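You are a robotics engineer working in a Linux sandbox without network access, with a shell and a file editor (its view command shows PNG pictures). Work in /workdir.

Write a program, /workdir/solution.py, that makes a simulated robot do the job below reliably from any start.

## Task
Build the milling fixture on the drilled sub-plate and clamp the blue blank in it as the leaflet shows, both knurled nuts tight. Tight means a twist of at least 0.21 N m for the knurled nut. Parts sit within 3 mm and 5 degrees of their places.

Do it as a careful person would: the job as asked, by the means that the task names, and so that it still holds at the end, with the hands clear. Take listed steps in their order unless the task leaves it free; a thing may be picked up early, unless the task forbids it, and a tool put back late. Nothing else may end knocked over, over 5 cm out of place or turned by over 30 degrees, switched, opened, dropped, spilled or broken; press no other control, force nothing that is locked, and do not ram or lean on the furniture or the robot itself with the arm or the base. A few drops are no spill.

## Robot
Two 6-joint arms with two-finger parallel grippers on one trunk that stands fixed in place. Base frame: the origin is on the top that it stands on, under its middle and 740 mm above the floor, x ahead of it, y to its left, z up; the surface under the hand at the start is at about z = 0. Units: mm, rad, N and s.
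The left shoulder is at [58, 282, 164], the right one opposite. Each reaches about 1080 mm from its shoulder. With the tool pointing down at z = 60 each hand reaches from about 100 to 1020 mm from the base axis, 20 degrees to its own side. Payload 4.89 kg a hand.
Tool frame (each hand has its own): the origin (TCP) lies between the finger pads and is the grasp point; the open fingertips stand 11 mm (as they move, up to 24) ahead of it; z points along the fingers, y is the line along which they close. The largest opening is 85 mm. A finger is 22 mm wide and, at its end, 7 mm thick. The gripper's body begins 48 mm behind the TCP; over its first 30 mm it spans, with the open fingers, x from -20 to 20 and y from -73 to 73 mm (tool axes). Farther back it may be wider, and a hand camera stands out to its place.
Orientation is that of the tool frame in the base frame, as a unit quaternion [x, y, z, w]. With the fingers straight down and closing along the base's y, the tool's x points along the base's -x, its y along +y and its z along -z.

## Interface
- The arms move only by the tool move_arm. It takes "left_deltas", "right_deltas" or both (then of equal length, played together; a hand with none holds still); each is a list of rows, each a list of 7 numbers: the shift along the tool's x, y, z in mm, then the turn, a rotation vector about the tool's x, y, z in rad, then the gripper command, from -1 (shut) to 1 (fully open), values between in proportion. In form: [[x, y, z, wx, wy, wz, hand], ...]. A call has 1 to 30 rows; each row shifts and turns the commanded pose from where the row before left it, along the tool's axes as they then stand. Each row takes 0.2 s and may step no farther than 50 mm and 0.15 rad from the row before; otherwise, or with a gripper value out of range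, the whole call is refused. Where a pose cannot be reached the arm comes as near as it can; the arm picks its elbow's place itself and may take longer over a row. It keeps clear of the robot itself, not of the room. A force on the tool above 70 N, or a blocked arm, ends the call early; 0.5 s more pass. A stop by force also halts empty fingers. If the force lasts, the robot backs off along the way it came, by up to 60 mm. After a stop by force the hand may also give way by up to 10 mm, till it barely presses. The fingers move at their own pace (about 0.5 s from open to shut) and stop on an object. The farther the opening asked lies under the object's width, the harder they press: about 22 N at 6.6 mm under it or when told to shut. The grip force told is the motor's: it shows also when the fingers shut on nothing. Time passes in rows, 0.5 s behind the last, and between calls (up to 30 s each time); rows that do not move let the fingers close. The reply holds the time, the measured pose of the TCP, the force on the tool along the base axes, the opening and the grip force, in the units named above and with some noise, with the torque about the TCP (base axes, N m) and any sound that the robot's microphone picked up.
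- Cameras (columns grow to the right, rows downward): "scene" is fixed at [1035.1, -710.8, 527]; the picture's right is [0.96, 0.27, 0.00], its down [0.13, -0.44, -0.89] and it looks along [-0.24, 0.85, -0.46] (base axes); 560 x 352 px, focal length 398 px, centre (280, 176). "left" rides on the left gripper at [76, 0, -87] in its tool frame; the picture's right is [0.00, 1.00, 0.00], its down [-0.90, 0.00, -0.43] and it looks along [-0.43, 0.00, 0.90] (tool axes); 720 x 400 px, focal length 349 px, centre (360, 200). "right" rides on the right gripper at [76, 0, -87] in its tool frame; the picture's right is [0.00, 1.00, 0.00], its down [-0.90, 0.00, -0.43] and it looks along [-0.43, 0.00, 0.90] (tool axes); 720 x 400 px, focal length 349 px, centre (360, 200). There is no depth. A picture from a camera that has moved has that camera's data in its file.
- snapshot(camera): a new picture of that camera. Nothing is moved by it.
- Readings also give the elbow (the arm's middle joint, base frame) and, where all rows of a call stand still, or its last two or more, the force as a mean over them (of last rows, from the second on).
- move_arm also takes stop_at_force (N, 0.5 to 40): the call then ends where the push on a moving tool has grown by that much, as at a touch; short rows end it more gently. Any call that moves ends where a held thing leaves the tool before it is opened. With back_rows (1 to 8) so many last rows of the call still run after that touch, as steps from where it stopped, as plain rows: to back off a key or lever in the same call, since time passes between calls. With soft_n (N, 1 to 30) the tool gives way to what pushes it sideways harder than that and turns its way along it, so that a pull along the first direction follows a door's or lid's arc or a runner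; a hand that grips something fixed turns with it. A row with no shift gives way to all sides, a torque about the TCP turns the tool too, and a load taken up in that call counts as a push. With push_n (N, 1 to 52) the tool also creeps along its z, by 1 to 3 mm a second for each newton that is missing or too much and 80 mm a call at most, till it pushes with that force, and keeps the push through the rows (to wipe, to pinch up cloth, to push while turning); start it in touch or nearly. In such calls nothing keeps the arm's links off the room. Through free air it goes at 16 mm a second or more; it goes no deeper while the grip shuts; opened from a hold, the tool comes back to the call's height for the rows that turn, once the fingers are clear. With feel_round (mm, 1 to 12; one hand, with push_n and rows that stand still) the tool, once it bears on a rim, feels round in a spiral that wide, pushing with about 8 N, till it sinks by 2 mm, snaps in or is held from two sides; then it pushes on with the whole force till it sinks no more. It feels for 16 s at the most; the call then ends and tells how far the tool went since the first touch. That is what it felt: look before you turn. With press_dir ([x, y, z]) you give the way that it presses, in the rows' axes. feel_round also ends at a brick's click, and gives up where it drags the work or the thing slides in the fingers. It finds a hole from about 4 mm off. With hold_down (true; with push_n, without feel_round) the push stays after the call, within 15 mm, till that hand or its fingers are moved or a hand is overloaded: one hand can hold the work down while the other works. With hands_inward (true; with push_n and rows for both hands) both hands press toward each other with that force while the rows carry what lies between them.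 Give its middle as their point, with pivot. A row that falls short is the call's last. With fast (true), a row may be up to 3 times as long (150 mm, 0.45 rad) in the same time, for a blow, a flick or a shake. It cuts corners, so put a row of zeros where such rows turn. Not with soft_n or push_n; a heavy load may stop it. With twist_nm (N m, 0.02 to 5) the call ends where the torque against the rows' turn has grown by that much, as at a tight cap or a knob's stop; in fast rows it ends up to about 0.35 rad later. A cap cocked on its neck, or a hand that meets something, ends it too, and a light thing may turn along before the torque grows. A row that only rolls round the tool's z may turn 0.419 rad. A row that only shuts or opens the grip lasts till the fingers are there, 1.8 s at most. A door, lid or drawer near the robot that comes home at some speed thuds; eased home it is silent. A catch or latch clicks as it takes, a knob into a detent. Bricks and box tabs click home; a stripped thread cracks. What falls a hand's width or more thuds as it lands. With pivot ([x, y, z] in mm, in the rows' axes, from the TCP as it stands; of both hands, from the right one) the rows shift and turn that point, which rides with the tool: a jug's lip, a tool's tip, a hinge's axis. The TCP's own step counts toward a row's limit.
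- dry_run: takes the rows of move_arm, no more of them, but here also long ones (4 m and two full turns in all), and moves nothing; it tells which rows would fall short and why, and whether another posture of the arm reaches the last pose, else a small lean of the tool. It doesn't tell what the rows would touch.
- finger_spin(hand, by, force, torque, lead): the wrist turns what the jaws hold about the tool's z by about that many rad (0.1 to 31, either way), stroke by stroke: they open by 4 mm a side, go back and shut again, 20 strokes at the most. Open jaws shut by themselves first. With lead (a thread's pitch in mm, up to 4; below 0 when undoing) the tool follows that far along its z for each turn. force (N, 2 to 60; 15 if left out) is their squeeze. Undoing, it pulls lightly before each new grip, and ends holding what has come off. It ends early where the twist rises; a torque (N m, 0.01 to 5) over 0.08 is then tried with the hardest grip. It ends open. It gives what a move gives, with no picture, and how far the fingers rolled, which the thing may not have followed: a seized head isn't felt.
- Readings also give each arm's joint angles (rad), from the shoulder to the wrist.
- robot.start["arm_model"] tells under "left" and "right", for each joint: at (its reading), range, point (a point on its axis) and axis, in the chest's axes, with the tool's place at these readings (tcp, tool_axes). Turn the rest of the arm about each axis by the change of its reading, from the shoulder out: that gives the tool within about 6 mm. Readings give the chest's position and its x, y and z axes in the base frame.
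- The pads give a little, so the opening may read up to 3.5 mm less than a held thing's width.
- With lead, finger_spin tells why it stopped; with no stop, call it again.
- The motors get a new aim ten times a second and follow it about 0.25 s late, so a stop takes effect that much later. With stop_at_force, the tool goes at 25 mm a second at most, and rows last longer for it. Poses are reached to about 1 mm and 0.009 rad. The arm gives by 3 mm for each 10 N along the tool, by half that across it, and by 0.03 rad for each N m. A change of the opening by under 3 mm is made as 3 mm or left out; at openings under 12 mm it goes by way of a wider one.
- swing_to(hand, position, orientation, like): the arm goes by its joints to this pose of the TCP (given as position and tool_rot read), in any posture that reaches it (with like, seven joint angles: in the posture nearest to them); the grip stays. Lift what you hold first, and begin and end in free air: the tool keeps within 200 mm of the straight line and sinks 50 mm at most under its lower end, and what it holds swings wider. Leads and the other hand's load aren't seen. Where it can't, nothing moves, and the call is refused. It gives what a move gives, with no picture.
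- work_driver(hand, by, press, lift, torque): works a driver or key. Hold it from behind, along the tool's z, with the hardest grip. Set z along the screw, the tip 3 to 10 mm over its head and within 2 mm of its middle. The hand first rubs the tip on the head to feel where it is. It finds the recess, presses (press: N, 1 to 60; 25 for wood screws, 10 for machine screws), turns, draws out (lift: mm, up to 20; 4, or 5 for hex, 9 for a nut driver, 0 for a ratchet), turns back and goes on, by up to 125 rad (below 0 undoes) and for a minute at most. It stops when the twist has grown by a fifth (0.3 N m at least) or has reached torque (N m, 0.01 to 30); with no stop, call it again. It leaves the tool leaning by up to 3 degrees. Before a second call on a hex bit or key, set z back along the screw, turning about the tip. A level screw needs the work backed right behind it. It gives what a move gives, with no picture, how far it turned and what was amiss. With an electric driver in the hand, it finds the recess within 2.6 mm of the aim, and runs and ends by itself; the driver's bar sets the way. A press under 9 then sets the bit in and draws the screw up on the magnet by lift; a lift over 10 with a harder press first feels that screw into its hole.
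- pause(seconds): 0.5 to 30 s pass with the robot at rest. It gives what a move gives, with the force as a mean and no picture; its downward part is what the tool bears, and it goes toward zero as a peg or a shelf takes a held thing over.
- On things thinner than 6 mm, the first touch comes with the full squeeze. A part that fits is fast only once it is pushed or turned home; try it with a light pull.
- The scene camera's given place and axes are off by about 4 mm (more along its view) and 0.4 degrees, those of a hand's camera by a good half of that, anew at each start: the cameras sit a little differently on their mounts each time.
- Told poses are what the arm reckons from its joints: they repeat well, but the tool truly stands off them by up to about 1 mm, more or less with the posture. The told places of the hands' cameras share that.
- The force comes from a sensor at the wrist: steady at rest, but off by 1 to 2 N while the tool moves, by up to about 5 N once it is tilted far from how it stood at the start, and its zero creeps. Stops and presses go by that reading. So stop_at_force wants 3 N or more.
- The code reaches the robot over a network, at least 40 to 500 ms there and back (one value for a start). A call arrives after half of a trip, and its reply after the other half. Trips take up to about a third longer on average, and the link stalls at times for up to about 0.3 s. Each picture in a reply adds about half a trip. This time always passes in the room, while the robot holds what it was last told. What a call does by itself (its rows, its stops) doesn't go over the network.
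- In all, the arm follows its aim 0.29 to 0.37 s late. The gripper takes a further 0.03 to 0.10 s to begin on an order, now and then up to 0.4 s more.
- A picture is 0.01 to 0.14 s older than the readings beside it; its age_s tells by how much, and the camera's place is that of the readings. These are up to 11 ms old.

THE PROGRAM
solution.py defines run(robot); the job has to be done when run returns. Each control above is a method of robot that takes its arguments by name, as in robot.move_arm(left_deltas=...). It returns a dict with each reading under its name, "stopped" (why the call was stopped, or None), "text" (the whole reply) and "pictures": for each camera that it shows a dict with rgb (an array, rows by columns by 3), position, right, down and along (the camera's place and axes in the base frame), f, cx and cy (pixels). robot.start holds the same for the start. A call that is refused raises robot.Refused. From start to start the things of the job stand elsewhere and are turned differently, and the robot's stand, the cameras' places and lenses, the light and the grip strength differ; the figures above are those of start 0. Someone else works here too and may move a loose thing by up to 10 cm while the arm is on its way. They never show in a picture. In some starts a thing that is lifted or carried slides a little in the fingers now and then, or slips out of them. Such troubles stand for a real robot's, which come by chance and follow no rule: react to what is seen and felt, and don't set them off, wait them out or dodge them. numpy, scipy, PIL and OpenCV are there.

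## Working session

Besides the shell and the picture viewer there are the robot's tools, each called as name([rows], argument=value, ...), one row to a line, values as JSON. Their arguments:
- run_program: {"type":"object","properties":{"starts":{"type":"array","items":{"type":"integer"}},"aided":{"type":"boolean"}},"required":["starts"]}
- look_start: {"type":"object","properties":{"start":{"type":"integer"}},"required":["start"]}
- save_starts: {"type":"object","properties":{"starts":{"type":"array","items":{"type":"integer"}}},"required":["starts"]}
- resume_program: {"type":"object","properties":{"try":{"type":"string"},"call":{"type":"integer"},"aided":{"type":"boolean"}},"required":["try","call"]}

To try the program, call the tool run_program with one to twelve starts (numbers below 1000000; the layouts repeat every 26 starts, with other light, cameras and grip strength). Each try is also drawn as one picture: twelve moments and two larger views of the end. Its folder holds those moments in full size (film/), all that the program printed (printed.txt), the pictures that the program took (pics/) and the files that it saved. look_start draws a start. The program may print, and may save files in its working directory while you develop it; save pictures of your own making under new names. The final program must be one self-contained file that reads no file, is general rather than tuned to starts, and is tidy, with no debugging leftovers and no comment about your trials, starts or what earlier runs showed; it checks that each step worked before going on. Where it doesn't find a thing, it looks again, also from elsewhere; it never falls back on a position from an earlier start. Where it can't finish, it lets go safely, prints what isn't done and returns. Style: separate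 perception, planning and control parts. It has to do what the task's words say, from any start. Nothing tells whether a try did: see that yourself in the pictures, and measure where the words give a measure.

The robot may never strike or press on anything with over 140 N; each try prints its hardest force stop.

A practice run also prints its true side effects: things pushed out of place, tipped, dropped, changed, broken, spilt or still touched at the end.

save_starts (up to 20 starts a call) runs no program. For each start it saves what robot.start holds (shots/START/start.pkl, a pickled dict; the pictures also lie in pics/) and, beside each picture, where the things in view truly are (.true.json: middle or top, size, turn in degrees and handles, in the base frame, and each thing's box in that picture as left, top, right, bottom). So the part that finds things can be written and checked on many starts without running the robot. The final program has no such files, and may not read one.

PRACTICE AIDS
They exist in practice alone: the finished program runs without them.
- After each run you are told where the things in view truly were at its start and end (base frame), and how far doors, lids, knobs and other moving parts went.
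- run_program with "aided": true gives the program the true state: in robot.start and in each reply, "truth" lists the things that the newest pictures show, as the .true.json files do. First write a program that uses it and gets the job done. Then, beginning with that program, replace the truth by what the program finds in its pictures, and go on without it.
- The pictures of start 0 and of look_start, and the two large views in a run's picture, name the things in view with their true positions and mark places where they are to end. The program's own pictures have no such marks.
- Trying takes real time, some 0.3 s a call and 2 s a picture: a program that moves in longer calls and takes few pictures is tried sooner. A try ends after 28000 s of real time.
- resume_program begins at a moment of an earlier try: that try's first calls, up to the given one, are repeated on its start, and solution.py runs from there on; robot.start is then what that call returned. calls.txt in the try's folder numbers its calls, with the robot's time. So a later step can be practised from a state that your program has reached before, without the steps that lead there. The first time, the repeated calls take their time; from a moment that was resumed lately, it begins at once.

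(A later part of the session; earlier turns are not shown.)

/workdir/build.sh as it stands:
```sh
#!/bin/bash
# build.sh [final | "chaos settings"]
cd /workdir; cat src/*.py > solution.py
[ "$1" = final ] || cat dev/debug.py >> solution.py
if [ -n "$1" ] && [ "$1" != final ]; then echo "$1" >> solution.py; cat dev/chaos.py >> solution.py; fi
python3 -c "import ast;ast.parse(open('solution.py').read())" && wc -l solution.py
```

```bash
cd /workdir && for r in 133 164; do W=200 dev/lg 032_start$r | grep -B4 -A9 "PRINT.*missed" | grep -E "locate|identify|saf|find_strays" | cut -c1-190; echo; done;  W=200 dev/lg 032_start107 | grep -E "> grasp|SLID|identify|left the tool" | grep -v "PRINT\|!!" | head -24 | cut -c1-200
```

```text
[412 747] locate v62 nut [957.2 251.6 -0. ]y179.8 => ([958.1 251. -0. ]y179.8 0.71) TRUTH [959.0, 250.0, 9.0] y-144.0 t0 z[0.0, 18.0] 
[416 755] {'saf': 6.0} [956.0, 251.2, 27.7] f [0.1, -0.4, 1.0] tq [0.06, 0.03, 0.03] gap 41.6
[427 768] find_strays => ([947. 157.2 8. ]) v63 
[430 771] find_strays => ([947.3 159.5 8. ]) v64 
[433 775] find_strays => ([947.5 151.9 8. ]) v65 
[437 784] find_strays => ([942.2 161.1 8. ]) v66 
[437 784] identify => ([943.1 160. -0.1]y72.0 0.79) (v64 v65 v66)nut mid[943.1 160. 8.9]TRUTH [945.0, 158.0, 9.0] y-143.0 t0 z[0.0, 18.0] 2.8s

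[415 864] locate v60 washer [944. 422.6 0. ]y14.4 => ([942.5 422.5 0. ]y14.4 0.77) TRUTH [941.0, 423.0, 4.0] y165.0 t0 z[0.0, 8.0] 
[419 873] {'saf': 6.0} [941.9, 422.5, 25.6] f [-0.1, 0.2, 0.6] tq [-0.01, -0.01, 0.0] gap 34.0
[430 891] find_strays => ([954.7 485.8 8. ]) v61 
[433 895] find_strays => ([954.5 486.5 8. ]) v62 
[436 900] find_strays => ([954.6 485.8 8. ]) v63 
[439 904] find_strays => ([954.2 486. 8. ]) v64 
[439 904] identify => ([955. 486.2 -0.1]y-139.8 0.75) (v62 v63 v64)washer mid[955. 486.2 3.9]TRUTH [953.0, 486.0, 4.0] y161.0 t0 z[0.0, 8.0] 4.5s

[68 127] > grasp button[868.9 -166.6 18. ]y90.3 M(carry right c7.7 w16 lean -45>-45 tip[-5.7 0. 9.5] to [836.9 168.5 24. ]y-104.7)
[92 176] > grasp button[868.9 -211. 18. ]y90.3 M(carry right c6.2 w16 lean -15>-15 tip[-3.5 0. 4.4] to [853.5 52.6 24. ]y-119.7)
[104 201] {} [857.7, -72.3, 104.7] f [-0.6, 0.3, -0.5] tq [-0.04, -0.06, -0.03] gap 0.0 STOP 8 the held thing left the tool
[104 201] SLID button tool [-54.3 1.7 34.6] base [0.3 -45.1 -46. ] tilt 0 at [858.0, -116.0, 30.0]
[121 227] identify => ([861.7 -115.7 29. ]y-80.1 0.75) (v27 v28 v29)button mid[861.7 -115.7 29.5]TRUTH [858.0, -116.0, 30.0] y158.0 t0 z[18.0, 42.0] 3.8s
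[121 227] > grasp button[861.7 -115.7 29. ]y-80.1 M(carry right c6.3 w16 lean -15>-15 tip[-3.5 0. 4.4] to [853.5 52.6 24. ]y-119.7)
[145 275] > grasp button[869.1 -255. 18. ]y90.3 M(carry right c6.2 w16 lean -15>-15 tip[-3.5 0. 4.4] to [821.5 52.4 24. ]y-179.7)
[157 302] {} [836.9, -137.8, 81.6] f [-1.3, -0.4, 0.0] tq [0.05, -0.19, -0.03] gap 0.0 STOP 20 the held thing left the tool
[157 302] SLID button tool [41.3 8.3 25.1] base [-36.9 -15.4 -28.4] tilt 90 at [804.0, -147.0, 26.0]
[174 327] identify => ([802.3 -150.5 25.9]y128.1t90.0 0.86) (v35 v36 v37)button mid[802.6 -150.9 25.9]TRUTH [799.0, -151.0, 26.0] y-142.0 t90 z[18.0, 34.0] 3.8s
[174 327] > grasp button[802.3 -150.5 25.9]y128.1t90.0 M(carry right c15.2 w16 lean 0>0 tip[-6. 0. 6.] to [684.6 -259.7 8. ]y144.0t90.0)
[196 395] > grasp button[683.7 -259.2 8. ]y152.5t90.0 M(carry right c10.7 w16 lean -52>38 tip[2.3 0. 4.9] to [821.5 52.4 24. ]y-134.7)
[219 441] > grasp pin[818. -122.9 18. ]y90.3 M(carry right c7.3 w16 lean -38>-38 tip[-5.1 0. 8.3] to [837.1 134.5 24. ]y-119.7)
[241 490] > grasp pin[818.2 -166.9 18. ]y90.3 M(carry right c6.5 w16 lean -23>-23 tip[-5.7 0. 5.7] to [837.3 86.5 24. ]y-119.7)
[252 518] {} [811.2, -119.4, 80.1] f [-0.2, -0.8, 0.6] tq [0.12, -0.07, 0.0] gap 0.0 STOP 9 the held thing left the tool
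[252 518] SLID pin tool [14.2 -29.2 41.9] base [3.5 -40.9 -33.5] tilt 90 at [817.0, -162.0, 26.0]
[269 543] identify => ([827. -167.1 26. ]y137.7t90.0 0.80) (v49 v50 v51)pin mid[820.7 -161.4 26. ]TRUTH [818.0, -162.0, 26.0] y48.0 t90 z[15.0, 37.0] 3.3s
[269 543] > grasp pin[827. -167.1 26. ]y137.7t90.0 M(carry right c12.6 w16 lean 0>0 tip[-6. 0. 5.] to [747.6 -191.9 8. ]y72.0t90.0)
[290 612] > grasp pin[749.5 -191.6 8. ]y-105.3t90.0 M(carry right c8.4 w10 lean -53>38 tip[3.1 0. 13.8] to [837.3 86.5 24. ]y-89.7)
[354 764] > grasp post[818.5 -211. 18. ]y90.3 M(carry left c11.7 w20 lean -53>-52 tip[-7.5 0. 18.2] to [836.5 238.5 24. ]y75.3 slide2)
[376 811] > grasp post[818.9 -254.9 18. ]y90.3 M(carry right c5.4 w20 lean -15>-15 tip[-3.1 0. 12.4] to [837.8 -17.5 24. ]y-134.7)
[391 843] {} [816.5, -233.6, 77.5] f [-0.2, -0.7, 0.7] tq [0.11, -0.06, 0.02] gap 0.0 STOP 5 the held thing left the tool
[391 843] SLID post tool [21.4 3.4 4.7] base [-5.1 -21.5 -0.5] tilt 0 at [815.0, -256.0, 34.0]
[408 869] identify => ([818.6 -255.8 18. ]y90.3 0.78) (v65 v66 v67)post mid[818.6 -255.8 34. ]TRUTH [815.0, -256.0, 34.0] y170.0 t0 z[6.0, 61.0] 3.0s
```

```bash
cd /workdir && ./build.sh final && cp solution.py solution_final_a.py && grep -c "truth\|CHAOS\|DEV" solution.py
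```

```text
2138 solution.py
0
```

run_program(starts=[37,13,14,15,16,17,18,19,20,21,22,23])

```text
start 37: the program ran to its end; ended at 1486 s after 557 calls; force stops 0; side effects: none; picture: runs/033_start37/film.png
truly, at the start (base frame, mm): heel post middle [815.0, -256.0, 34.0], turned -180.0 degrees; heel post middle [815.0, -212.0, 34.0], turned -180.0 degrees; locating pin middle [815.0, -168.0, 26.0], turned -180.0 degrees; locating pin middle [815.0, -124.0, 26.0], turned -180.0 degrees; rest button middle [865.0, -256.0, 18.0], turned -180.0 degrees; rest button middle [865.0, -212.0, 18.0], turned -180.0 degrees; rest button middle [865.0, -168.0, 18.0], turned -180.0 degrees; milling blank middle [1005.0, 117.0, 12.0], turned 94.0 degrees; strap clamp middle [727.0, 404.0, 6.0], turned 105.0 degrees; thick washer middle [833.0, 319.0, 4.0], turned 146.0 degrees; strap clamp middle [798.0, 420.0, 6.0], turned 103.0 degrees; thick washer middle [913.0, 290.0, 4.0], turned 155.0 degrees; knurled nut middle [1034.0, 307.0, 9.0], turned 173.0 degrees; knurled nut middle [940.0, 353.0, 9.0], turned -163.0 degrees; leaflet middle [566.0, 127.0, 133.0], turned 83.0 degrees; calculator middle [500.0, 580.0, 10.0], turned 76.0 degrees
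truly, at the end (base frame, mm): heel post middle [835.0, -18.0, 40.0], turned -120.0 degrees; heel post middle [835.0, 238.0, 40.0], turned 178.0 degrees; rest button middle [819.0, 52.0, 24.0], turned 60.0 degrees; rest button middle [835.0, 168.0, 24.0], turned 151.0 degrees; milling blank middle [835.0, 109.0, 48.0], turned 90.0 degrees; strap clamp middle [835.0, 13.0, 66.0], turned -90.0 degrees; thick washer middle [835.0, 202.0, 76.0], turned 146.0 degrees; strap clamp middle [836.0, 207.0, 66.0], turned 90.0 degrees; thick washer middle [835.0, 18.0, 76.0], turned 123.0 degrees; knurled nut middle [835.0, 18.0, 89.0], turned -43.0 degrees; knurled nut middle [835.0, 202.0, 89.0], turned 149.0 degrees
truly, parts that move: brown mailer tuck flap turns from 90 (shut) to 0 (open) degrees: -0 at the start, -0 to -0 on the way, -0 at the end
Done: the fixture is built and both nuts are tight.

start 13: the program ran to its end; ended at 1231 s after 631 calls; force stops 0; side effects: none; picture: runs/033_start13/film.png
truly, at the start (base frame, mm): heel post middle [815.0, -256.0, 34.0], turned -180.0 degrees; heel post middle [815.0, -212.0, 34.0], turned -180.0 degrees; locating pin middle [815.0, -168.0, 26.0], turned -180.0 degrees; locating pin middle [815.0, -124.0, 26.0], turned -180.0 degrees; rest button middle [865.0, -256.0, 18.0], turned -180.0 degrees; rest button middle [865.0, -212.0, 18.0], turned -180.0 degrees; rest button middle [865.0, -168.0, 18.0], turned -180.0 degrees; milling blank middle [986.0, 38.0, 12.0], turned 114.0 degrees; strap clamp middle [724.0, 389.0, 6.0], turned 54.0 degrees; thick washer middle [858.0, 318.0, 4.0], turned -167.0 degrees; strap clamp middle [705.0, 282.0, 6.0], turned 89.0 degrees; thick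 washer middle [838.0, 453.0, 4.0], turned -148.0 degrees; knurled nut middle [978.0, 282.0, 9.0], turned 178.0 degrees; knurled nut middle [940.0, 336.0, 9.0], turned 156.0 degrees; leaflet middle [561.0, 48.0, 133.0], turned 95.0 degrees; leaflet middle [214.0, 110.0, 133.0], turned -90.0 degrees
truly, at the end (base frame, mm): heel post middle [835.0, -18.0, 40.0], turned -120.0 degrees; heel post middle [835.0, 238.0, 40.0], turned 126.0 degrees; locating pin middle [835.0, 86.0, 32.0], turned 16.0 degrees; locating pin middle [835.0, 134.0, 32.0], turned 150.0 degrees; rest button middle [819.0, 52.0, 24.0], turned 165.0 degrees; rest button middle [851.0, 52.0, 24.0], turned 121.0 degrees; rest button middle [835.0, 168.0, 24.0], turned 165.0 degrees; milling blank middle [1006.0, 119.0, 12.0], turned 114.0 degrees; strap clamp middle [724.0, 389.0, 6.0], turned 54.0 degrees; thick washer middle [858.0, 318.0, 4.0], turned -167.0 degrees; strap clamp middle [705.0, 282.0, 6.0], turned 89.0 degrees; thick washer middle [838.0, 453.0, 4.0], turned -148.0 degrees; knurled nut middle [978.0, 282.0, 9.0], turned 178.0 degrees; knurled nut middle [940.0, 336.0, 9.0], turned 156.0 degrees
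truly, parts that move: brown mailer tuck flap turns from 90 (shut) to 0 (open) degrees: -0 at the start, -0 to -0 on the way, -0 at the end
Trying again: the right arm was stopped on its way: stopped in row 6 (right hand): the held thing left the tool; the commanded pose is now the measured one.
Trying again: the blank is not where it was.
Setback: a blank could not be put in its place.
Setback: a blank could not be put in its place.
Not done: still to be fitted are blank, strap, strap, washer, washer, nut, nut.

start 14: the program ran to its end; ended at 1709 s after 631 calls; force stops 0; side effects: none; picture: runs/033_start14/film.png
truly, at the start (base frame, mm): heel post middle [815.0, -256.0, 34.0], turned -180.0 degrees; heel post middle [815.0, -212.0, 34.0], turned -180.0 degrees; locating pin middle [815.0, -168.0, 26.0], turned -180.0 degrees; locating pin middle [815.0, -124.0, 26.0], turned -180.0 degrees; rest button middle [865.0, -256.0, 18.0], turned -180.0 degrees; rest button middle [865.0, -212.0, 18.0], turned -180.0 degrees; rest button middle [865.0, -168.0, 18.0], turned -180.0 degrees; milling blank middle [985.0, 149.0, 12.0], turned 96.0 degrees; strap clamp middle [736.0, 365.0, 6.0], turned 98.0 degrees; thick washer middle [913.0, 328.0, 4.0], turned -179.0 degrees; strap clamp middle [811.0, 386.0, 6.0], turned 104.0 degrees; thick washer middle [864.0, 312.0, 4.0], turned 163.0 degrees; knurled nut middle [977.0, 275.0, 9.0], turned -142.0 degrees; knurled nut middle [964.0, 374.0, 9.0], turned 165.0 degrees; leaflet middle [612.0, -1.0, 133.0], turned 100.0 degrees; calculator middle [500.0, 580.0, 10.0], turned 76.0 degrees
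truly, at the end (base frame, mm): heel post middle [835.0, -18.0, 40.0], turned -121.0 degrees; heel post middle [835.0, 238.0, 40.0], turned 179.0 degrees; rest button middle [819.0, 52.0, 24.0], turned -91.0 degrees; milling blank middle [835.0, 110.0, 48.0], turned 90.0 degrees; strap clamp middle [834.0, 13.0, 66.0], turned -90.0 degrees; thick washer middle [835.0, 201.0, 76.0], turned -180.0 degrees; strap clamp middle [835.0, 207.0, 66.0], turned 90.0 degrees; thick washer middle [836.0, 18.0, 76.0], turned 149.0 degrees; knurled nut middle [835.0, 18.0, 89.0], turned -23.0 degrees; knurled nut middle [835.0, 202.0, 89.0], turned 119.0 degrees
truly, parts that move: brown mailer left lid wing turns from 90 (shut) to 0 (open) degrees: 0 at the start, 0 to 0 on the way, 0 at the end; brown mailer tuck flap turns from 90 (shut) to 0 (open) degrees: -0 at the start, -0 to -0 on the way, -0 at the end
Trying again: the left arm was stopped on its way: stopped in row 13 (left hand): the held thing left the tool; the commanded pose is now the measured one.
Trying again: the left arm was stopped on its way: stopped in row 3 (left hand): the held thing left the tool; the commanded pose is now the measured one.
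Trying again: the left arm was stopped on its way: stopped in row 5 (left hand): the held thing left the tool; the commanded pose is now the measured one.
Done: the fixture is built and both nuts are tight.

start 15: the program ran to its end; ended at 1632 s after 572 calls; force stops 0; side effects: none; picture: runs/033_start15/film.png
truly, at the start (base frame, mm): heel post middle [815.0, -256.0, 34.0], turned -180.0 degrees; heel post middle [815.0, -212.0, 34.0], turned -180.0 degrees; locating pin middle [815.0, -168.0, 26.0], turned -180.0 degrees; locating pin middle [815.0, -124.0, 26.0], turned -180.0 degrees; rest button middle [865.0, -256.0, 18.0], turned -180.0 degrees; rest button middle [865.0, -212.0, 18.0], turned -180.0 degrees; rest button middle [865.0, -168.0, 18.0], turned -180.0 degrees; milling blank middle [1000.0, 147.0, 12.0], turned 90.0 degrees; strap clamp middle [754.0, 371.0, 6.0], turned 102.0 degrees; thick washer middle [752.0, 294.0, 4.0], turned -150.0 degrees; strap clamp middle [822.0, 391.0, 6.0], turned 109.0 degrees; thick washer middle [907.0, 448.0, 4.0], turned 150.0 degrees; knurled nut middle [953.0, 262.0, 9.0], turned -154.0 degrees; knurled nut middle [991.0, 446.0, 9.0], turned -169.0 degrees; leaflet middle [533.0, 190.0, 133.0], turned 98.0 degrees; calculator middle [500.0, 580.0, 10.0], turned 76.0 degrees
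truly, at the end (base frame, mm): heel post middle [835.0, -18.0, 40.0], turned -119.0 degrees; heel post middle [835.0, 238.0, 40.0], turned 180.0 degrees; rest button middle [819.0, 52.0, 24.0], turned 60.0 degrees; milling blank middle [835.0, 110.0, 48.0], turned 90.0 degrees; strap clamp middle [835.0, 13.0, 66.0], turned -90.0 degrees; thick washer middle [835.0, 18.0, 76.0], turned -165.0 degrees; strap clamp middle [835.0, 207.0, 66.0], turned 90.0 degrees; thick washer middle [834.0, 202.0, 76.0], turned 136.0 degrees; knurled nut middle [835.0, 18.0, 89.0], turned 141.0 degrees; knurled nut middle [835.0, 202.0, 89.0], turned 146.0 degrees
Done: the fixture is built and both nuts are tight.

start 16: the program ran to its end; ended at 1474 s after 546 calls; force stops 0; side effects: none; picture: runs/033_start16/film.png
truly, at the start (base frame, mm): heel post middle [815.0, -256.0, 34.0], turned -180.0 degrees; heel post middle [815.0, -212.0, 34.0], turned -180.0 degrees; locating pin middle [815.0, -168.0, 26.0], turned -180.0 degrees; locating pin middle [815.0, -124.0, 26.0], turned -180.0 degrees; rest button middle [865.0, -256.0, 18.0], turned -180.0 degrees; rest button middle [865.0, -212.0, 18.0], turned -180.0 degrees; rest button middle [865.0, -168.0, 18.0], turned -180.0 degrees; milling blank middle [980.0, 155.0, 12.0], turned 85.0 degrees; strap clamp middle [726.0, 417.0, 6.0], turned 85.0 degrees; thick washer middle [856.0, 354.0, 4.0], turned -162.0 degrees; strap clamp middle [784.0, 362.0, 6.0], turned 99.0 degrees; thick washer middle [900.0, 433.0, 4.0], turned -160.0 degrees; knurled nut middle [978.0, 271.0, 9.0], turned 157.0 degrees; knurled nut middle [940.0, 332.0, 9.0], turned -157.0 degrees; leaflet middle [532.0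, 93.0, 133.0], turned 101.0 degrees; calculator middle [500.0, 580.0, 10.0], turned 76.0 degrees
truly, at the end (base frame, mm): heel post middle [835.0, -18.0, 40.0], turned -121.0 degrees; heel post middle [835.0, 238.0, 40.0], turned 165.0 degrees; rest button middle [819.0, 52.0, 24.0], turned 45.0 degrees; milling blank middle [834.0, 110.0, 48.0], turned 90.0 degrees; strap clamp middle [834.0, 207.0, 66.0], turned 90.0 degrees; thick washer middle [835.0, 18.0, 76.0], turned -178.0 degrees; strap clamp middle [835.0, 13.0, 66.0], turned -91.0 degrees; thick washer middle [835.0, 202.0, 76.0], turned -174.0 degrees; knurled nut middle [835.0, 18.0, 89.0], turned 98.0 degrees; knurled nut middle [835.0, 202.0, 89.0], turned 155.0 degrees
Done: the fixture is built and both nuts are tight.

start 17: the program ran to its end; ended at 1517 s after 549 calls; force stops 0; side effects: none; picture: runs/033_start17/film.png
truly, at the start (base frame, mm): heel post middle [815.0, -256.0, 34.0], turned -180.0 degrees; heel post middle [815.0, -212.0, 34.0], turned -180.0 degrees; locating pin middle [815.0, -168.0, 26.0], turned -180.0 degrees; locating pin middle [815.0, -124.0, 26.0], turned -180.0 degrees; rest button middle [865.0, -256.0, 18.0], turned -180.0 degrees; rest button middle [865.0, -212.0, 18.0], turned -180.0 degrees; rest button middle [865.0, -168.0, 18.0], turned -180.0 degrees; milling blank middle [996.0, 200.0, 12.0], turned 93.0 degrees; strap clamp middle [745.0, 399.0, 6.0], turned 71.0 degrees; thick washer middle [838.0, 319.0, 4.0], turned 166.0 degrees; strap clamp middle [812.0, 396.0, 6.0], turned 107.0 degrees; thick washer middle [954.0, 430.0, 4.0], turned -179.0 degrees; knurled nut middle [1001.0, 366.0, 9.0], turned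 149.0 degrees; knurled nut middle [945.0, 327.0, 9.0], turned 160.0 degrees; calculator middle [500.0, 580.0, 10.0], turned 76.0 degrees; leaflet middle [588.0, -19.0, 133.0], turned 71.0 degrees
truly, at the end (base frame, mm): heel post middle [835.0, -18.0, 40.0], turned -60.0 degrees; rest button middle [819.0, 52.0, 24.0], turned 45.0 degrees; milling blank middle [834.0, 111.0, 48.0], turned -90.0 degrees; strap clamp middle [836.0, 207.0, 66.0], turned 90.0 degrees; thick washer middle [835.0, 18.0, 76.0], turned 150.0 degrees; strap clamp middle [834.0, 13.0, 66.0], turned -90.0 degrees; thick washer middle [835.0, 201.0, 76.0], turned 165.0 degrees; knurled nut middle [835.0, 202.0, 89.0], turned -50.0 degrees; knurled nut middle [835.0, 18.0, 89.0], turned 102.0 degrees
truly, parts that move: brown mailer tuck flap turns from 90 (shut) to 0 (open) degrees: -0 at the start, -0 to -0 on the way, -0 at the end
Done: the fixture is built and both nuts are tight.

start 18: the program ran to its end; ended at 1433 s after 570 calls; force stops 0; side effects: none; picture: runs/033_start18/film.png
truly, at the start (base frame, mm): heel post middle [815.0, -256.0, 34.0], turned -180.0 degrees; heel post middle [815.0, -212.0, 34.0], turned -180.0 degrees; locating pin middle [815.0, -168.0, 26.0], turned -180.0 degrees; locating pin middle [815.0, -124.0, 26.0], turned -180.0 degrees; rest button middle [865.0, -256.0, 18.0], turned -180.0 degrees; rest button middle [865.0, -212.0, 18.0], turned -180.0 degrees; rest button middle [865.0, -168.0, 18.0], turned -180.0 degrees; milling blank middle [1005.0, 164.0, 12.0], turned 95.0 degrees; strap clamp middle [667.0, 304.0, 6.0], turned 104.0 degrees; thick washer middle [903.0, 319.0, 4.0], turned -168.0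 degrees; strap clamp middle [795.0, 372.0, 6.0], turned 69.0 degrees; thick washer middle [855.0, 438.0, 4.0], turned 148.0 degrees; knurled nut middle [1011.0, 329.0, 9.0], turned -156.0 degrees; knurled nut middle [966.0, 433.0, 9.0], turned 148.0 degrees; leaflet middle [562.0, -15.0, 133.0], turned 82.0 degrees; leaflet middle [214.0, 110.0, 133.0], turned -90.0 degrees
truly, at the end (base frame, mm): heel post middle [835.0, -18.0, 40.0], turned -57.0 degrees; heel post middle [835.0, 238.0, 40.0], turned -179.0 degrees; rest button middle [819.0, 52.0, 24.0], turned 45.0 degrees; milling blank middle [836.0, 109.0, 48.0], turned 90.0 degrees; strap clamp middle [835.0, 14.0, 66.0], turned -90.0 degrees; thick washer middle [836.0, 18.0, 76.0], turned 178.0 degrees; strap clamp middle [836.0, 207.0, 66.0], turned 90.0 degrees; thick washer middle [835.0, 202.0, 76.0], turned 134.0 degrees; knurled nut middle [835.0, 18.0, 89.0], turned -9.0 degrees; knurled nut middle [835.0, 202.0, 89.0], turned 91.0 degrees
truly, parts that move: brown mailer tuck flap turns from 90 (shut) to 0 (open) degrees: -0 at the start, -0 to -0 on the way, -0 at the end
Done: the fixture is built and both nuts are tight.

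start 19: the program ran to its end; ended at 1404 s after 591 calls; force stops 0; side effects: none; picture: runs/033_start19/film.png
truly, at the start (base frame, mm): heel post middle [815.0, -256.0, 34.0], turned -180.0 degrees; heel post middle [815.0, -212.0, 34.0], turned -180.0 degrees; locating pin middle [815.0, -168.0, 26.0], turned -180.0 degrees; locating pin middle [815.0, -124.0, 26.0], turned -180.0 degrees; rest button middle [865.0, -256.0, 18.0], turned -180.0 degrees; rest button middle [865.0, -212.0, 18.0], turned -180.0 degrees; rest button middle [865.0, -168.0, 18.0], turned -180.0 degrees; milling blank middle [979.0, 72.0, 12.0], turned 94.0 degrees; strap clamp middle [718.0, 325.0, 6.0], turned 91.0 degrees; thick washer middle [973.0, 272.0, 4.0], turned -167.0 degrees; strap clamp middle [798.0, 336.0, 6.0], turned 74.0 degrees; thick washer middle [861.0, 376.0, 4.0], turned 162.0 degrees; knurled nut middle [935.0, 335.0, 9.0], turned -168.0 degrees; knurled nut middle [957.0, 433.0, 9.0], turned -172.0 degrees; leaflet middle [629.0, 34.0, 133.0], turned 105.0 degrees; leaflet middle [214.0, 110.0, 133.0], turned -90.0 degrees
truly, at the end (base frame, mm): heel post middle [835.0, -18.0, 40.0], turned -60.0 degrees; heel post middle [835.0, 238.0, 40.0], turned 176.0 degrees; rest button middle [819.0, 52.0, 24.0], turned -165.0 degrees; milling blank middle [835.0, 110.0, 48.0], turned 90.0 degrees; strap clamp middle [835.0, 206.0, 66.0], turned 90.0 degrees; thick washer middle [836.0, 18.0, 76.0], turned 178.0 degrees; strap clamp middle [835.0, 12.0, 66.0], turned -90.0 degrees; thick washer middle [835.0, 202.0, 76.0], turned 148.0 degrees; knurled nut middle [835.0, 18.0, 89.0], turned 134.0 degrees; knurled nut middle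 [835.0, 202.0, 89.0], turned 127.0 degrees
truly, parts that move: brown mailer tuck flap turns from 90 (shut) to 0 (open) degrees: -0 at the start, -0 to -0 on the way, -0 at the end
Trying again: the left arm was stopped on its way: stopped in row 5 (left hand): the held thing left the tool; the commanded pose is now the measured one.
Done: the fixture is built and both nuts are tight.

start 20: the program ran to its end; ended at 1791 s after 627 calls; force stops 0; side effects: none; picture: runs/033_start20/film.png
truly, at the start (base frame, mm): heel post middle [815.0, -256.0, 34.0], turned -180.0 degrees; heel post middle [815.0, -212.0, 34.0], turned -180.0 degrees; locating pin middle [815.0, -168.0, 26.0], turned -180.0 degrees; locating pin middle [815.0, -124.0, 26.0], turned -180.0 degrees; rest button middle [865.0, -256.0, 18.0], turned -180.0 degrees; rest button middle [865.0, -212.0, 18.0], turned -180.0 degrees; rest button middle [865.0, -168.0, 18.0], turned -180.0 degrees; milling blank middle [992.0, 80.0, 12.0], turned 91.0 degrees; strap clamp middle [699.0, 305.0, 6.0], turned 104.0 degrees; thick washer middle [845.0, 340.0, 4.0], turned 170.0 degrees; strap clamp middle [781.0, 374.0, 6.0], turned 82.0 degrees; thick washer middle [887.0, 316.0, 4.0], turned 177.0 degrees; knurled nut middle [946.0, 274.0, 9.0], turned 153.0 degrees; knurled nut middle [1020.0, 385.0, 9.0], turned 161.0 degrees; leaflet middle [617.0, 19.0, 133.0], turned 101.0 degrees; leaflet middle [214.0, 110.0, 133.0], turned -90.0 degrees
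truly, at the end (base frame, mm): heel post middle [835.0, -18.0, 40.0], turned -120.0 degrees; heel post middle [835.0, 238.0, 40.0], turned -179.0 degrees; rest button middle [819.0, 52.0, 24.0], turned -163.0 degrees; milling blank middle [835.0, 109.0, 48.0], turned 90.0 degrees; strap clamp middle [834.0, 13.0, 66.0], turned -90.0 degrees; thick washer middle [836.0, 202.0, 76.0], turned 169.0 degrees; strap clamp middle [835.0, 208.0, 66.0], turned 91.0 degrees; thick washer middle [835.0, 18.0, 76.0], turned 162.0 degrees; knurled nut middle [835.0, 18.0, 89.0], turned 96.0 degrees; knurled nut middle [835.0, 202.0, 89.0], turned -54.0 degrees
truly, parts that move: brown mailer tuck flap turns from 90 (shut) to 0 (open) degrees: -0 at the start, -0 to -0 on the way, -0 at the end
Done: the fixture is built and both nuts are tight.

start 21: the program ran to its end; ended at 1795 s after 691 calls; force stops 0; side effects: none; picture: runs/033_start21/film.png
truly, at the start (base frame, mm): heel post middle [815.0, -256.0, 34.0], turned -180.0 degrees; heel post middle [815.0, -212.0, 34.0], turned -180.0 degrees; locating pin middle [815.0, -168.0, 26.0], turned -180.0 degrees; locating pin middle [815.0, -124.0, 26.0], turned -180.0 degrees; rest button middle [865.0, -256.0, 18.0], turned -180.0 degrees; rest button middle [865.0, -212.0, 18.0], turned -180.0 degrees; rest button middle [865.0, -168.0, 18.0], turned -180.0 degrees; milling blank middle [982.0, 196.0, 12.0], turned 59.0 degrees; strap clamp middle [707.0, 395.0, 6.0], turned 54.0 degrees; thick washer middle [913.0, 362.0, 4.0], turned 152.0 degrees; strap clamp middle [799.0, 386.0, 6.0], turned 90.0 degrees; thick washer middle [977.0, 392.0, 4.0], turned -172.0 degrees; knurled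 nut middle [1033.0, 327.0, 9.0], turned 168.0 degrees; knurled nut middle [877.0, 469.0, 9.0], turned 162.0 degrees; leaflet middle [558.0, 39.0, 133.0], turned 81.0 degrees; leaflet middle [214.0, 110.0, 133.0], turned -90.0 degrees
truly, at the end (base frame, mm): heel post middle [835.0, -18.0, 40.0], turned -58.0 degrees; heel post middle [835.0, 238.0, 40.0], turned 180.0 degrees; rest button middle [819.0, 52.0, 24.0], turned 150.0 degrees; milling blank middle [835.0, 109.0, 48.0], turned -90.0 degrees; strap clamp middle [835.0, 206.0, 66.0], turned 90.0 degrees; thick washer middle [835.0, 18.0, 76.0], turned 138.0 degrees; strap clamp middle [835.0, 13.0, 66.0], turned -90.0 degrees; thick washer middle [836.0, 202.0, 76.0], turned -171.0 degrees; knurled nut middle [835.0, 18.0, 89.0], turned -43.0 degrees; knurled nut middle [835.0, 202.0, 89.0], turned 102.0 degrees
truly, parts that move: brown mailer tuck flap turns from 90 (shut) to 0 (open) degrees: -0 at the start, -0 to -0 on the way, -0 at the end
Trying again: the pin has slipped out of the fingers.
Done: the fixture is built and both nuts are tight.

start 22: the program ran to its end; ended at 1542 s after 606 calls; force stops 0; side effects: none; picture: runs/033_start22/film.png
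truly, at the start (base frame, mm): heel post middle [815.0, -256.0, 34.0], turned -180.0 degrees; heel post middle [815.0, -212.0, 34.0], turned -180.0 degrees; locating pin middle [815.0, -168.0, 26.0], turned -180.0 degrees; locating pin middle [815.0, -124.0, 26.0], turned -180.0 degrees; rest button middle [865.0, -256.0, 18.0], turned -180.0 degrees; rest button middle [865.0, -212.0, 18.0], turned -180.0 degrees; rest button middle [865.0, -168.0, 18.0], turned -180.0 degrees; milling blank middle [994.0, 64.0, 12.0], turned 94.0 degrees; strap clamp middle [628.0, 359.0, 6.0], turned 63.0 degrees; thick washer middle [936.0, 247.0, 4.0], turned -173.0 degrees; strap clamp middle [790.0, 402.0, 6.0], turned 102.0 degrees; thick washer middle [864.0, 336.0, 4.0], turned -161.0 degrees; knurled nut middle [1014.0, 260.0, 9.0], turned -146.0 degrees; knurled nut middle [928.0, 460.0, 9.0], turned -155.0 degrees; leaflet middle [570.0, 32.0, 133.0], turned 87.0 degrees; leaflet middle [214.0, 110.0, 133.0], turned -90.0 degrees
truly, at the end (base frame, mm): heel post middle [835.0, -18.0, 40.0], turned -59.0 degrees; heel post middle [835.0, 238.0, 40.0], turned 179.0 degrees; rest button middle [819.0, 52.0, 24.0], turned 180.0 degrees; rest button middle [835.0, 168.0, 24.0], turned 167.0 degrees; milling blank middle [835.0, 109.0, 48.0], turned 90.0 degrees; strap clamp middle [835.0, 207.0, 66.0], turned 90.0 degrees; thick washer middle [835.0, 18.0, 76.0], turned 172.0 degrees; strap clamp middle [835.0, 13.0, 66.0], turned -90.0 degrees; thick washer middle [836.0, 202.0, 76.0], turned -162.0 degrees; knurled nut middle [835.0, 18.0, 89.0], turned 14.0 degrees; knurled nut middle [835.0, 202.0, 89.0], turned 147.0 degrees
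truly, parts that move: brown mailer tuck flap turns from 90 (shut) to 0 (open) degrees: -0 at the start, -0 to -0 on the way, -0 at the end
Trying again: the left arm was stopped on its way: stopped in row 5 (left hand): the held thing left the tool; the commanded pose is now the measured one.
Trying again: the left arm was stopped on its way: stopped in row 5 (left hand): the held thing left the tool; the commanded pose is now the measured one.
Trying again: the nut is not where it was.
Done: the fixture is built and both nuts are tight.

start 23: the program ran to its end; ended at 1489 s after 579 calls; force stops 0; side effects: none; picture: runs/033_start23/film.png
truly, at the start (base frame, mm): heel post middle [815.0, -256.0, 34.0], turned -180.0 degrees; heel post middle [815.0, -212.0, 34.0], turned -180.0 degrees; locating pin middle [815.0, -168.0, 26.0], turned -180.0 degrees; locating pin middle [815.0, -124.0, 26.0], turned -180.0 degrees; rest button middle [865.0, -256.0, 18.0], turned -180.0 degrees; rest button middle [865.0, -212.0, 18.0], turned -180.0 degrees; rest button middle [865.0, -168.0, 18.0], turned -180.0 degrees; milling blank middle [976.0, 164.0, 12.0], turned 84.0 degrees; strap clamp middle [629.0, 364.0, 6.0], turned 74.0 degrees; thick washer middle [746.0, 311.0, 4.0], turned -163.0 degrees; strap clamp middle [741.0, 403.0, 6.0], turned 97.0 degrees; thick washer middle [912.0, 323.0, 4.0], turned -173.0 degrees; knurled nut middle [978.0, 274.0, 9.0], turned -160.0 degrees; knurled nut middle [876.0, 460.0, 9.0], turned 154.0 degrees; leaflet middle [587.0, 55.0, 133.0], turned 100.0 degrees
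truly, at the end (base frame, mm): heel post middle [835.0, -18.0, 40.0], turned -120.0 degrees; heel post middle [835.0, 238.0, 40.0], turned 165.0 degrees; rest button middle [819.0, 52.0, 24.0], turned -180.0 degrees; milling blank middle [835.0, 109.0, 48.0], turned 90.0 degrees; strap clamp middle [836.0, 207.0, 66.0], turned 91.0 degrees; thick washer middle [835.0, 18.0, 76.0], turned -179.0 degrees; strap clamp middle [835.0, 12.0, 66.0], turned -90.0 degrees; thick washer middle [836.0, 202.0, 76.0], turned -173.0 degrees; knurled nut middle [835.0, 18.0, 89.0], turned 136.0 degrees; knurled nut middle [835.0, 202.0, 89.0], turned 90.0 degrees
truly, parts that move: brown mailer tuck flap turns from 90 (shut) to 0 (open) degrees: -0 at the start, -0 to -0 on the way, -0 at the end
Trying again: the left arm was stopped on its way: stopped in row 7 (left hand): the held thing left the tool; the commanded pose is now the measured one.
Done: the fixture is built and both nuts are tight.
```

```bash
cd /workdir && ls && ls runs | tail -20
```

```text
build.sh
dev
pics
runs
shots
solution.py
solution_final_a.py
src
src_v1
src_v2a
src_v2b
start0
tab.py
029_start107
030_start107
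031_start107
031_start34
032_start107
032_start133
032_start156
032_start164
033_start13
033_start14
033_start15
033_start16
033_start17
033_start18
033_start19
033_start20
033_start21
033_start22
033_start23
033_start37
```

```bash
cd /workdir && ls runs/033_start13 runs/033_start13/pics | head -150; cat runs/033_start13/printed.txt; wc -l src/*
```

```text
runs/033_start13:
calls.txt
film
film.png
pics
printed.txt
solution.py

runs/033_start13/pics:
000_left.json
000_left.png
000_right.json
000_right.png
000_scene.json
000_scene.png
008_left.json
008_left.png
011_left.json
011_left.png
015_left.json
015_left.png
019_left.json
019_left.png
023_left.json
023_left.png
027_left.json
027_left.png
030_left.json
030_left.png
034_left.json
034_left.png
038_left.json
038_left.png
041_left.json
041_left.png
045_left.json
045_left.png
049_left.json
049_left.png
053_left.json
053_left.png
057_left.json
057_left.png
063_right.json
063_right.png
066_right.json
066_right.png
070_right.json
070_right.png
074_right.json
074_right.png
078_right.json
078_right.png
081_right.json
081_right.png
086_right.json
086_right.png
101_right.json
101_right.png
109_right.json
109_right.png
113_right.json
113_right.png
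127_right.json
127_right.png
137_right.json
137_right.png
141_right.json
141_right.png
156_right.json
156_right.png
164_right.json
164_right.png
169_right.json
169_right.png
181_right.json
181_right.png
191_right.json
191_right.png
195_right.json
195_right.png
209_right.json
209_right.png
218_right.json
218_right.png
223_right.json
223_right.png
240_right.json
240_right.png
243_right.json
243_right.png
246_right.json
246_right.png
249_right.json
249_right.png
254_right.json
254_right.png
265_right.json
265_right.png
273_right.json
273_right.png
279_left.json
279_left.png
296_left.json
296_left.png
304_left.json
304_left.png
308_right.json
308_right.png
319_right.json
319_right.png
328_right.json
328_right.png
349_left.json
349_left.png
368_left.json
368_left.png
373_left.json
373_left.png
379_left.json
379_left.png
382_left.json
382_left.png
385_left.json
385_left.png
388_left.json
388_left.png
392_left.json
392_left.png
395_left.json
395_left.png
398_left.json
398_left.png
401_left.json
401_left.png
404_left.json
404_left.png
407_left.json
407_left.png
410_left.json
410_left.png
417_right.json
417_right.png
420_right.json
420_right.png
423_right.json
423_right.png
427_left.json
427_left.png
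430_left.json
Trying again: the right arm was stopped on its way: stopped in row 6 (right hand): the held thing left the tool; the commanded pose is now the measured one.
Trying again: the blank is not where it was.
Setback: a blank could not be put in its place.
Setback: a blank could not be put in its place.
Not done: still to be fitted are blank, strap, strap, washer, washer, nut, nut.
   341 src/a_geometry.py
   594 src/b_perception.py
   495 src/c_planning.py
   139 src/d_control.py
   569 src/e_job.py
  2138 total
```

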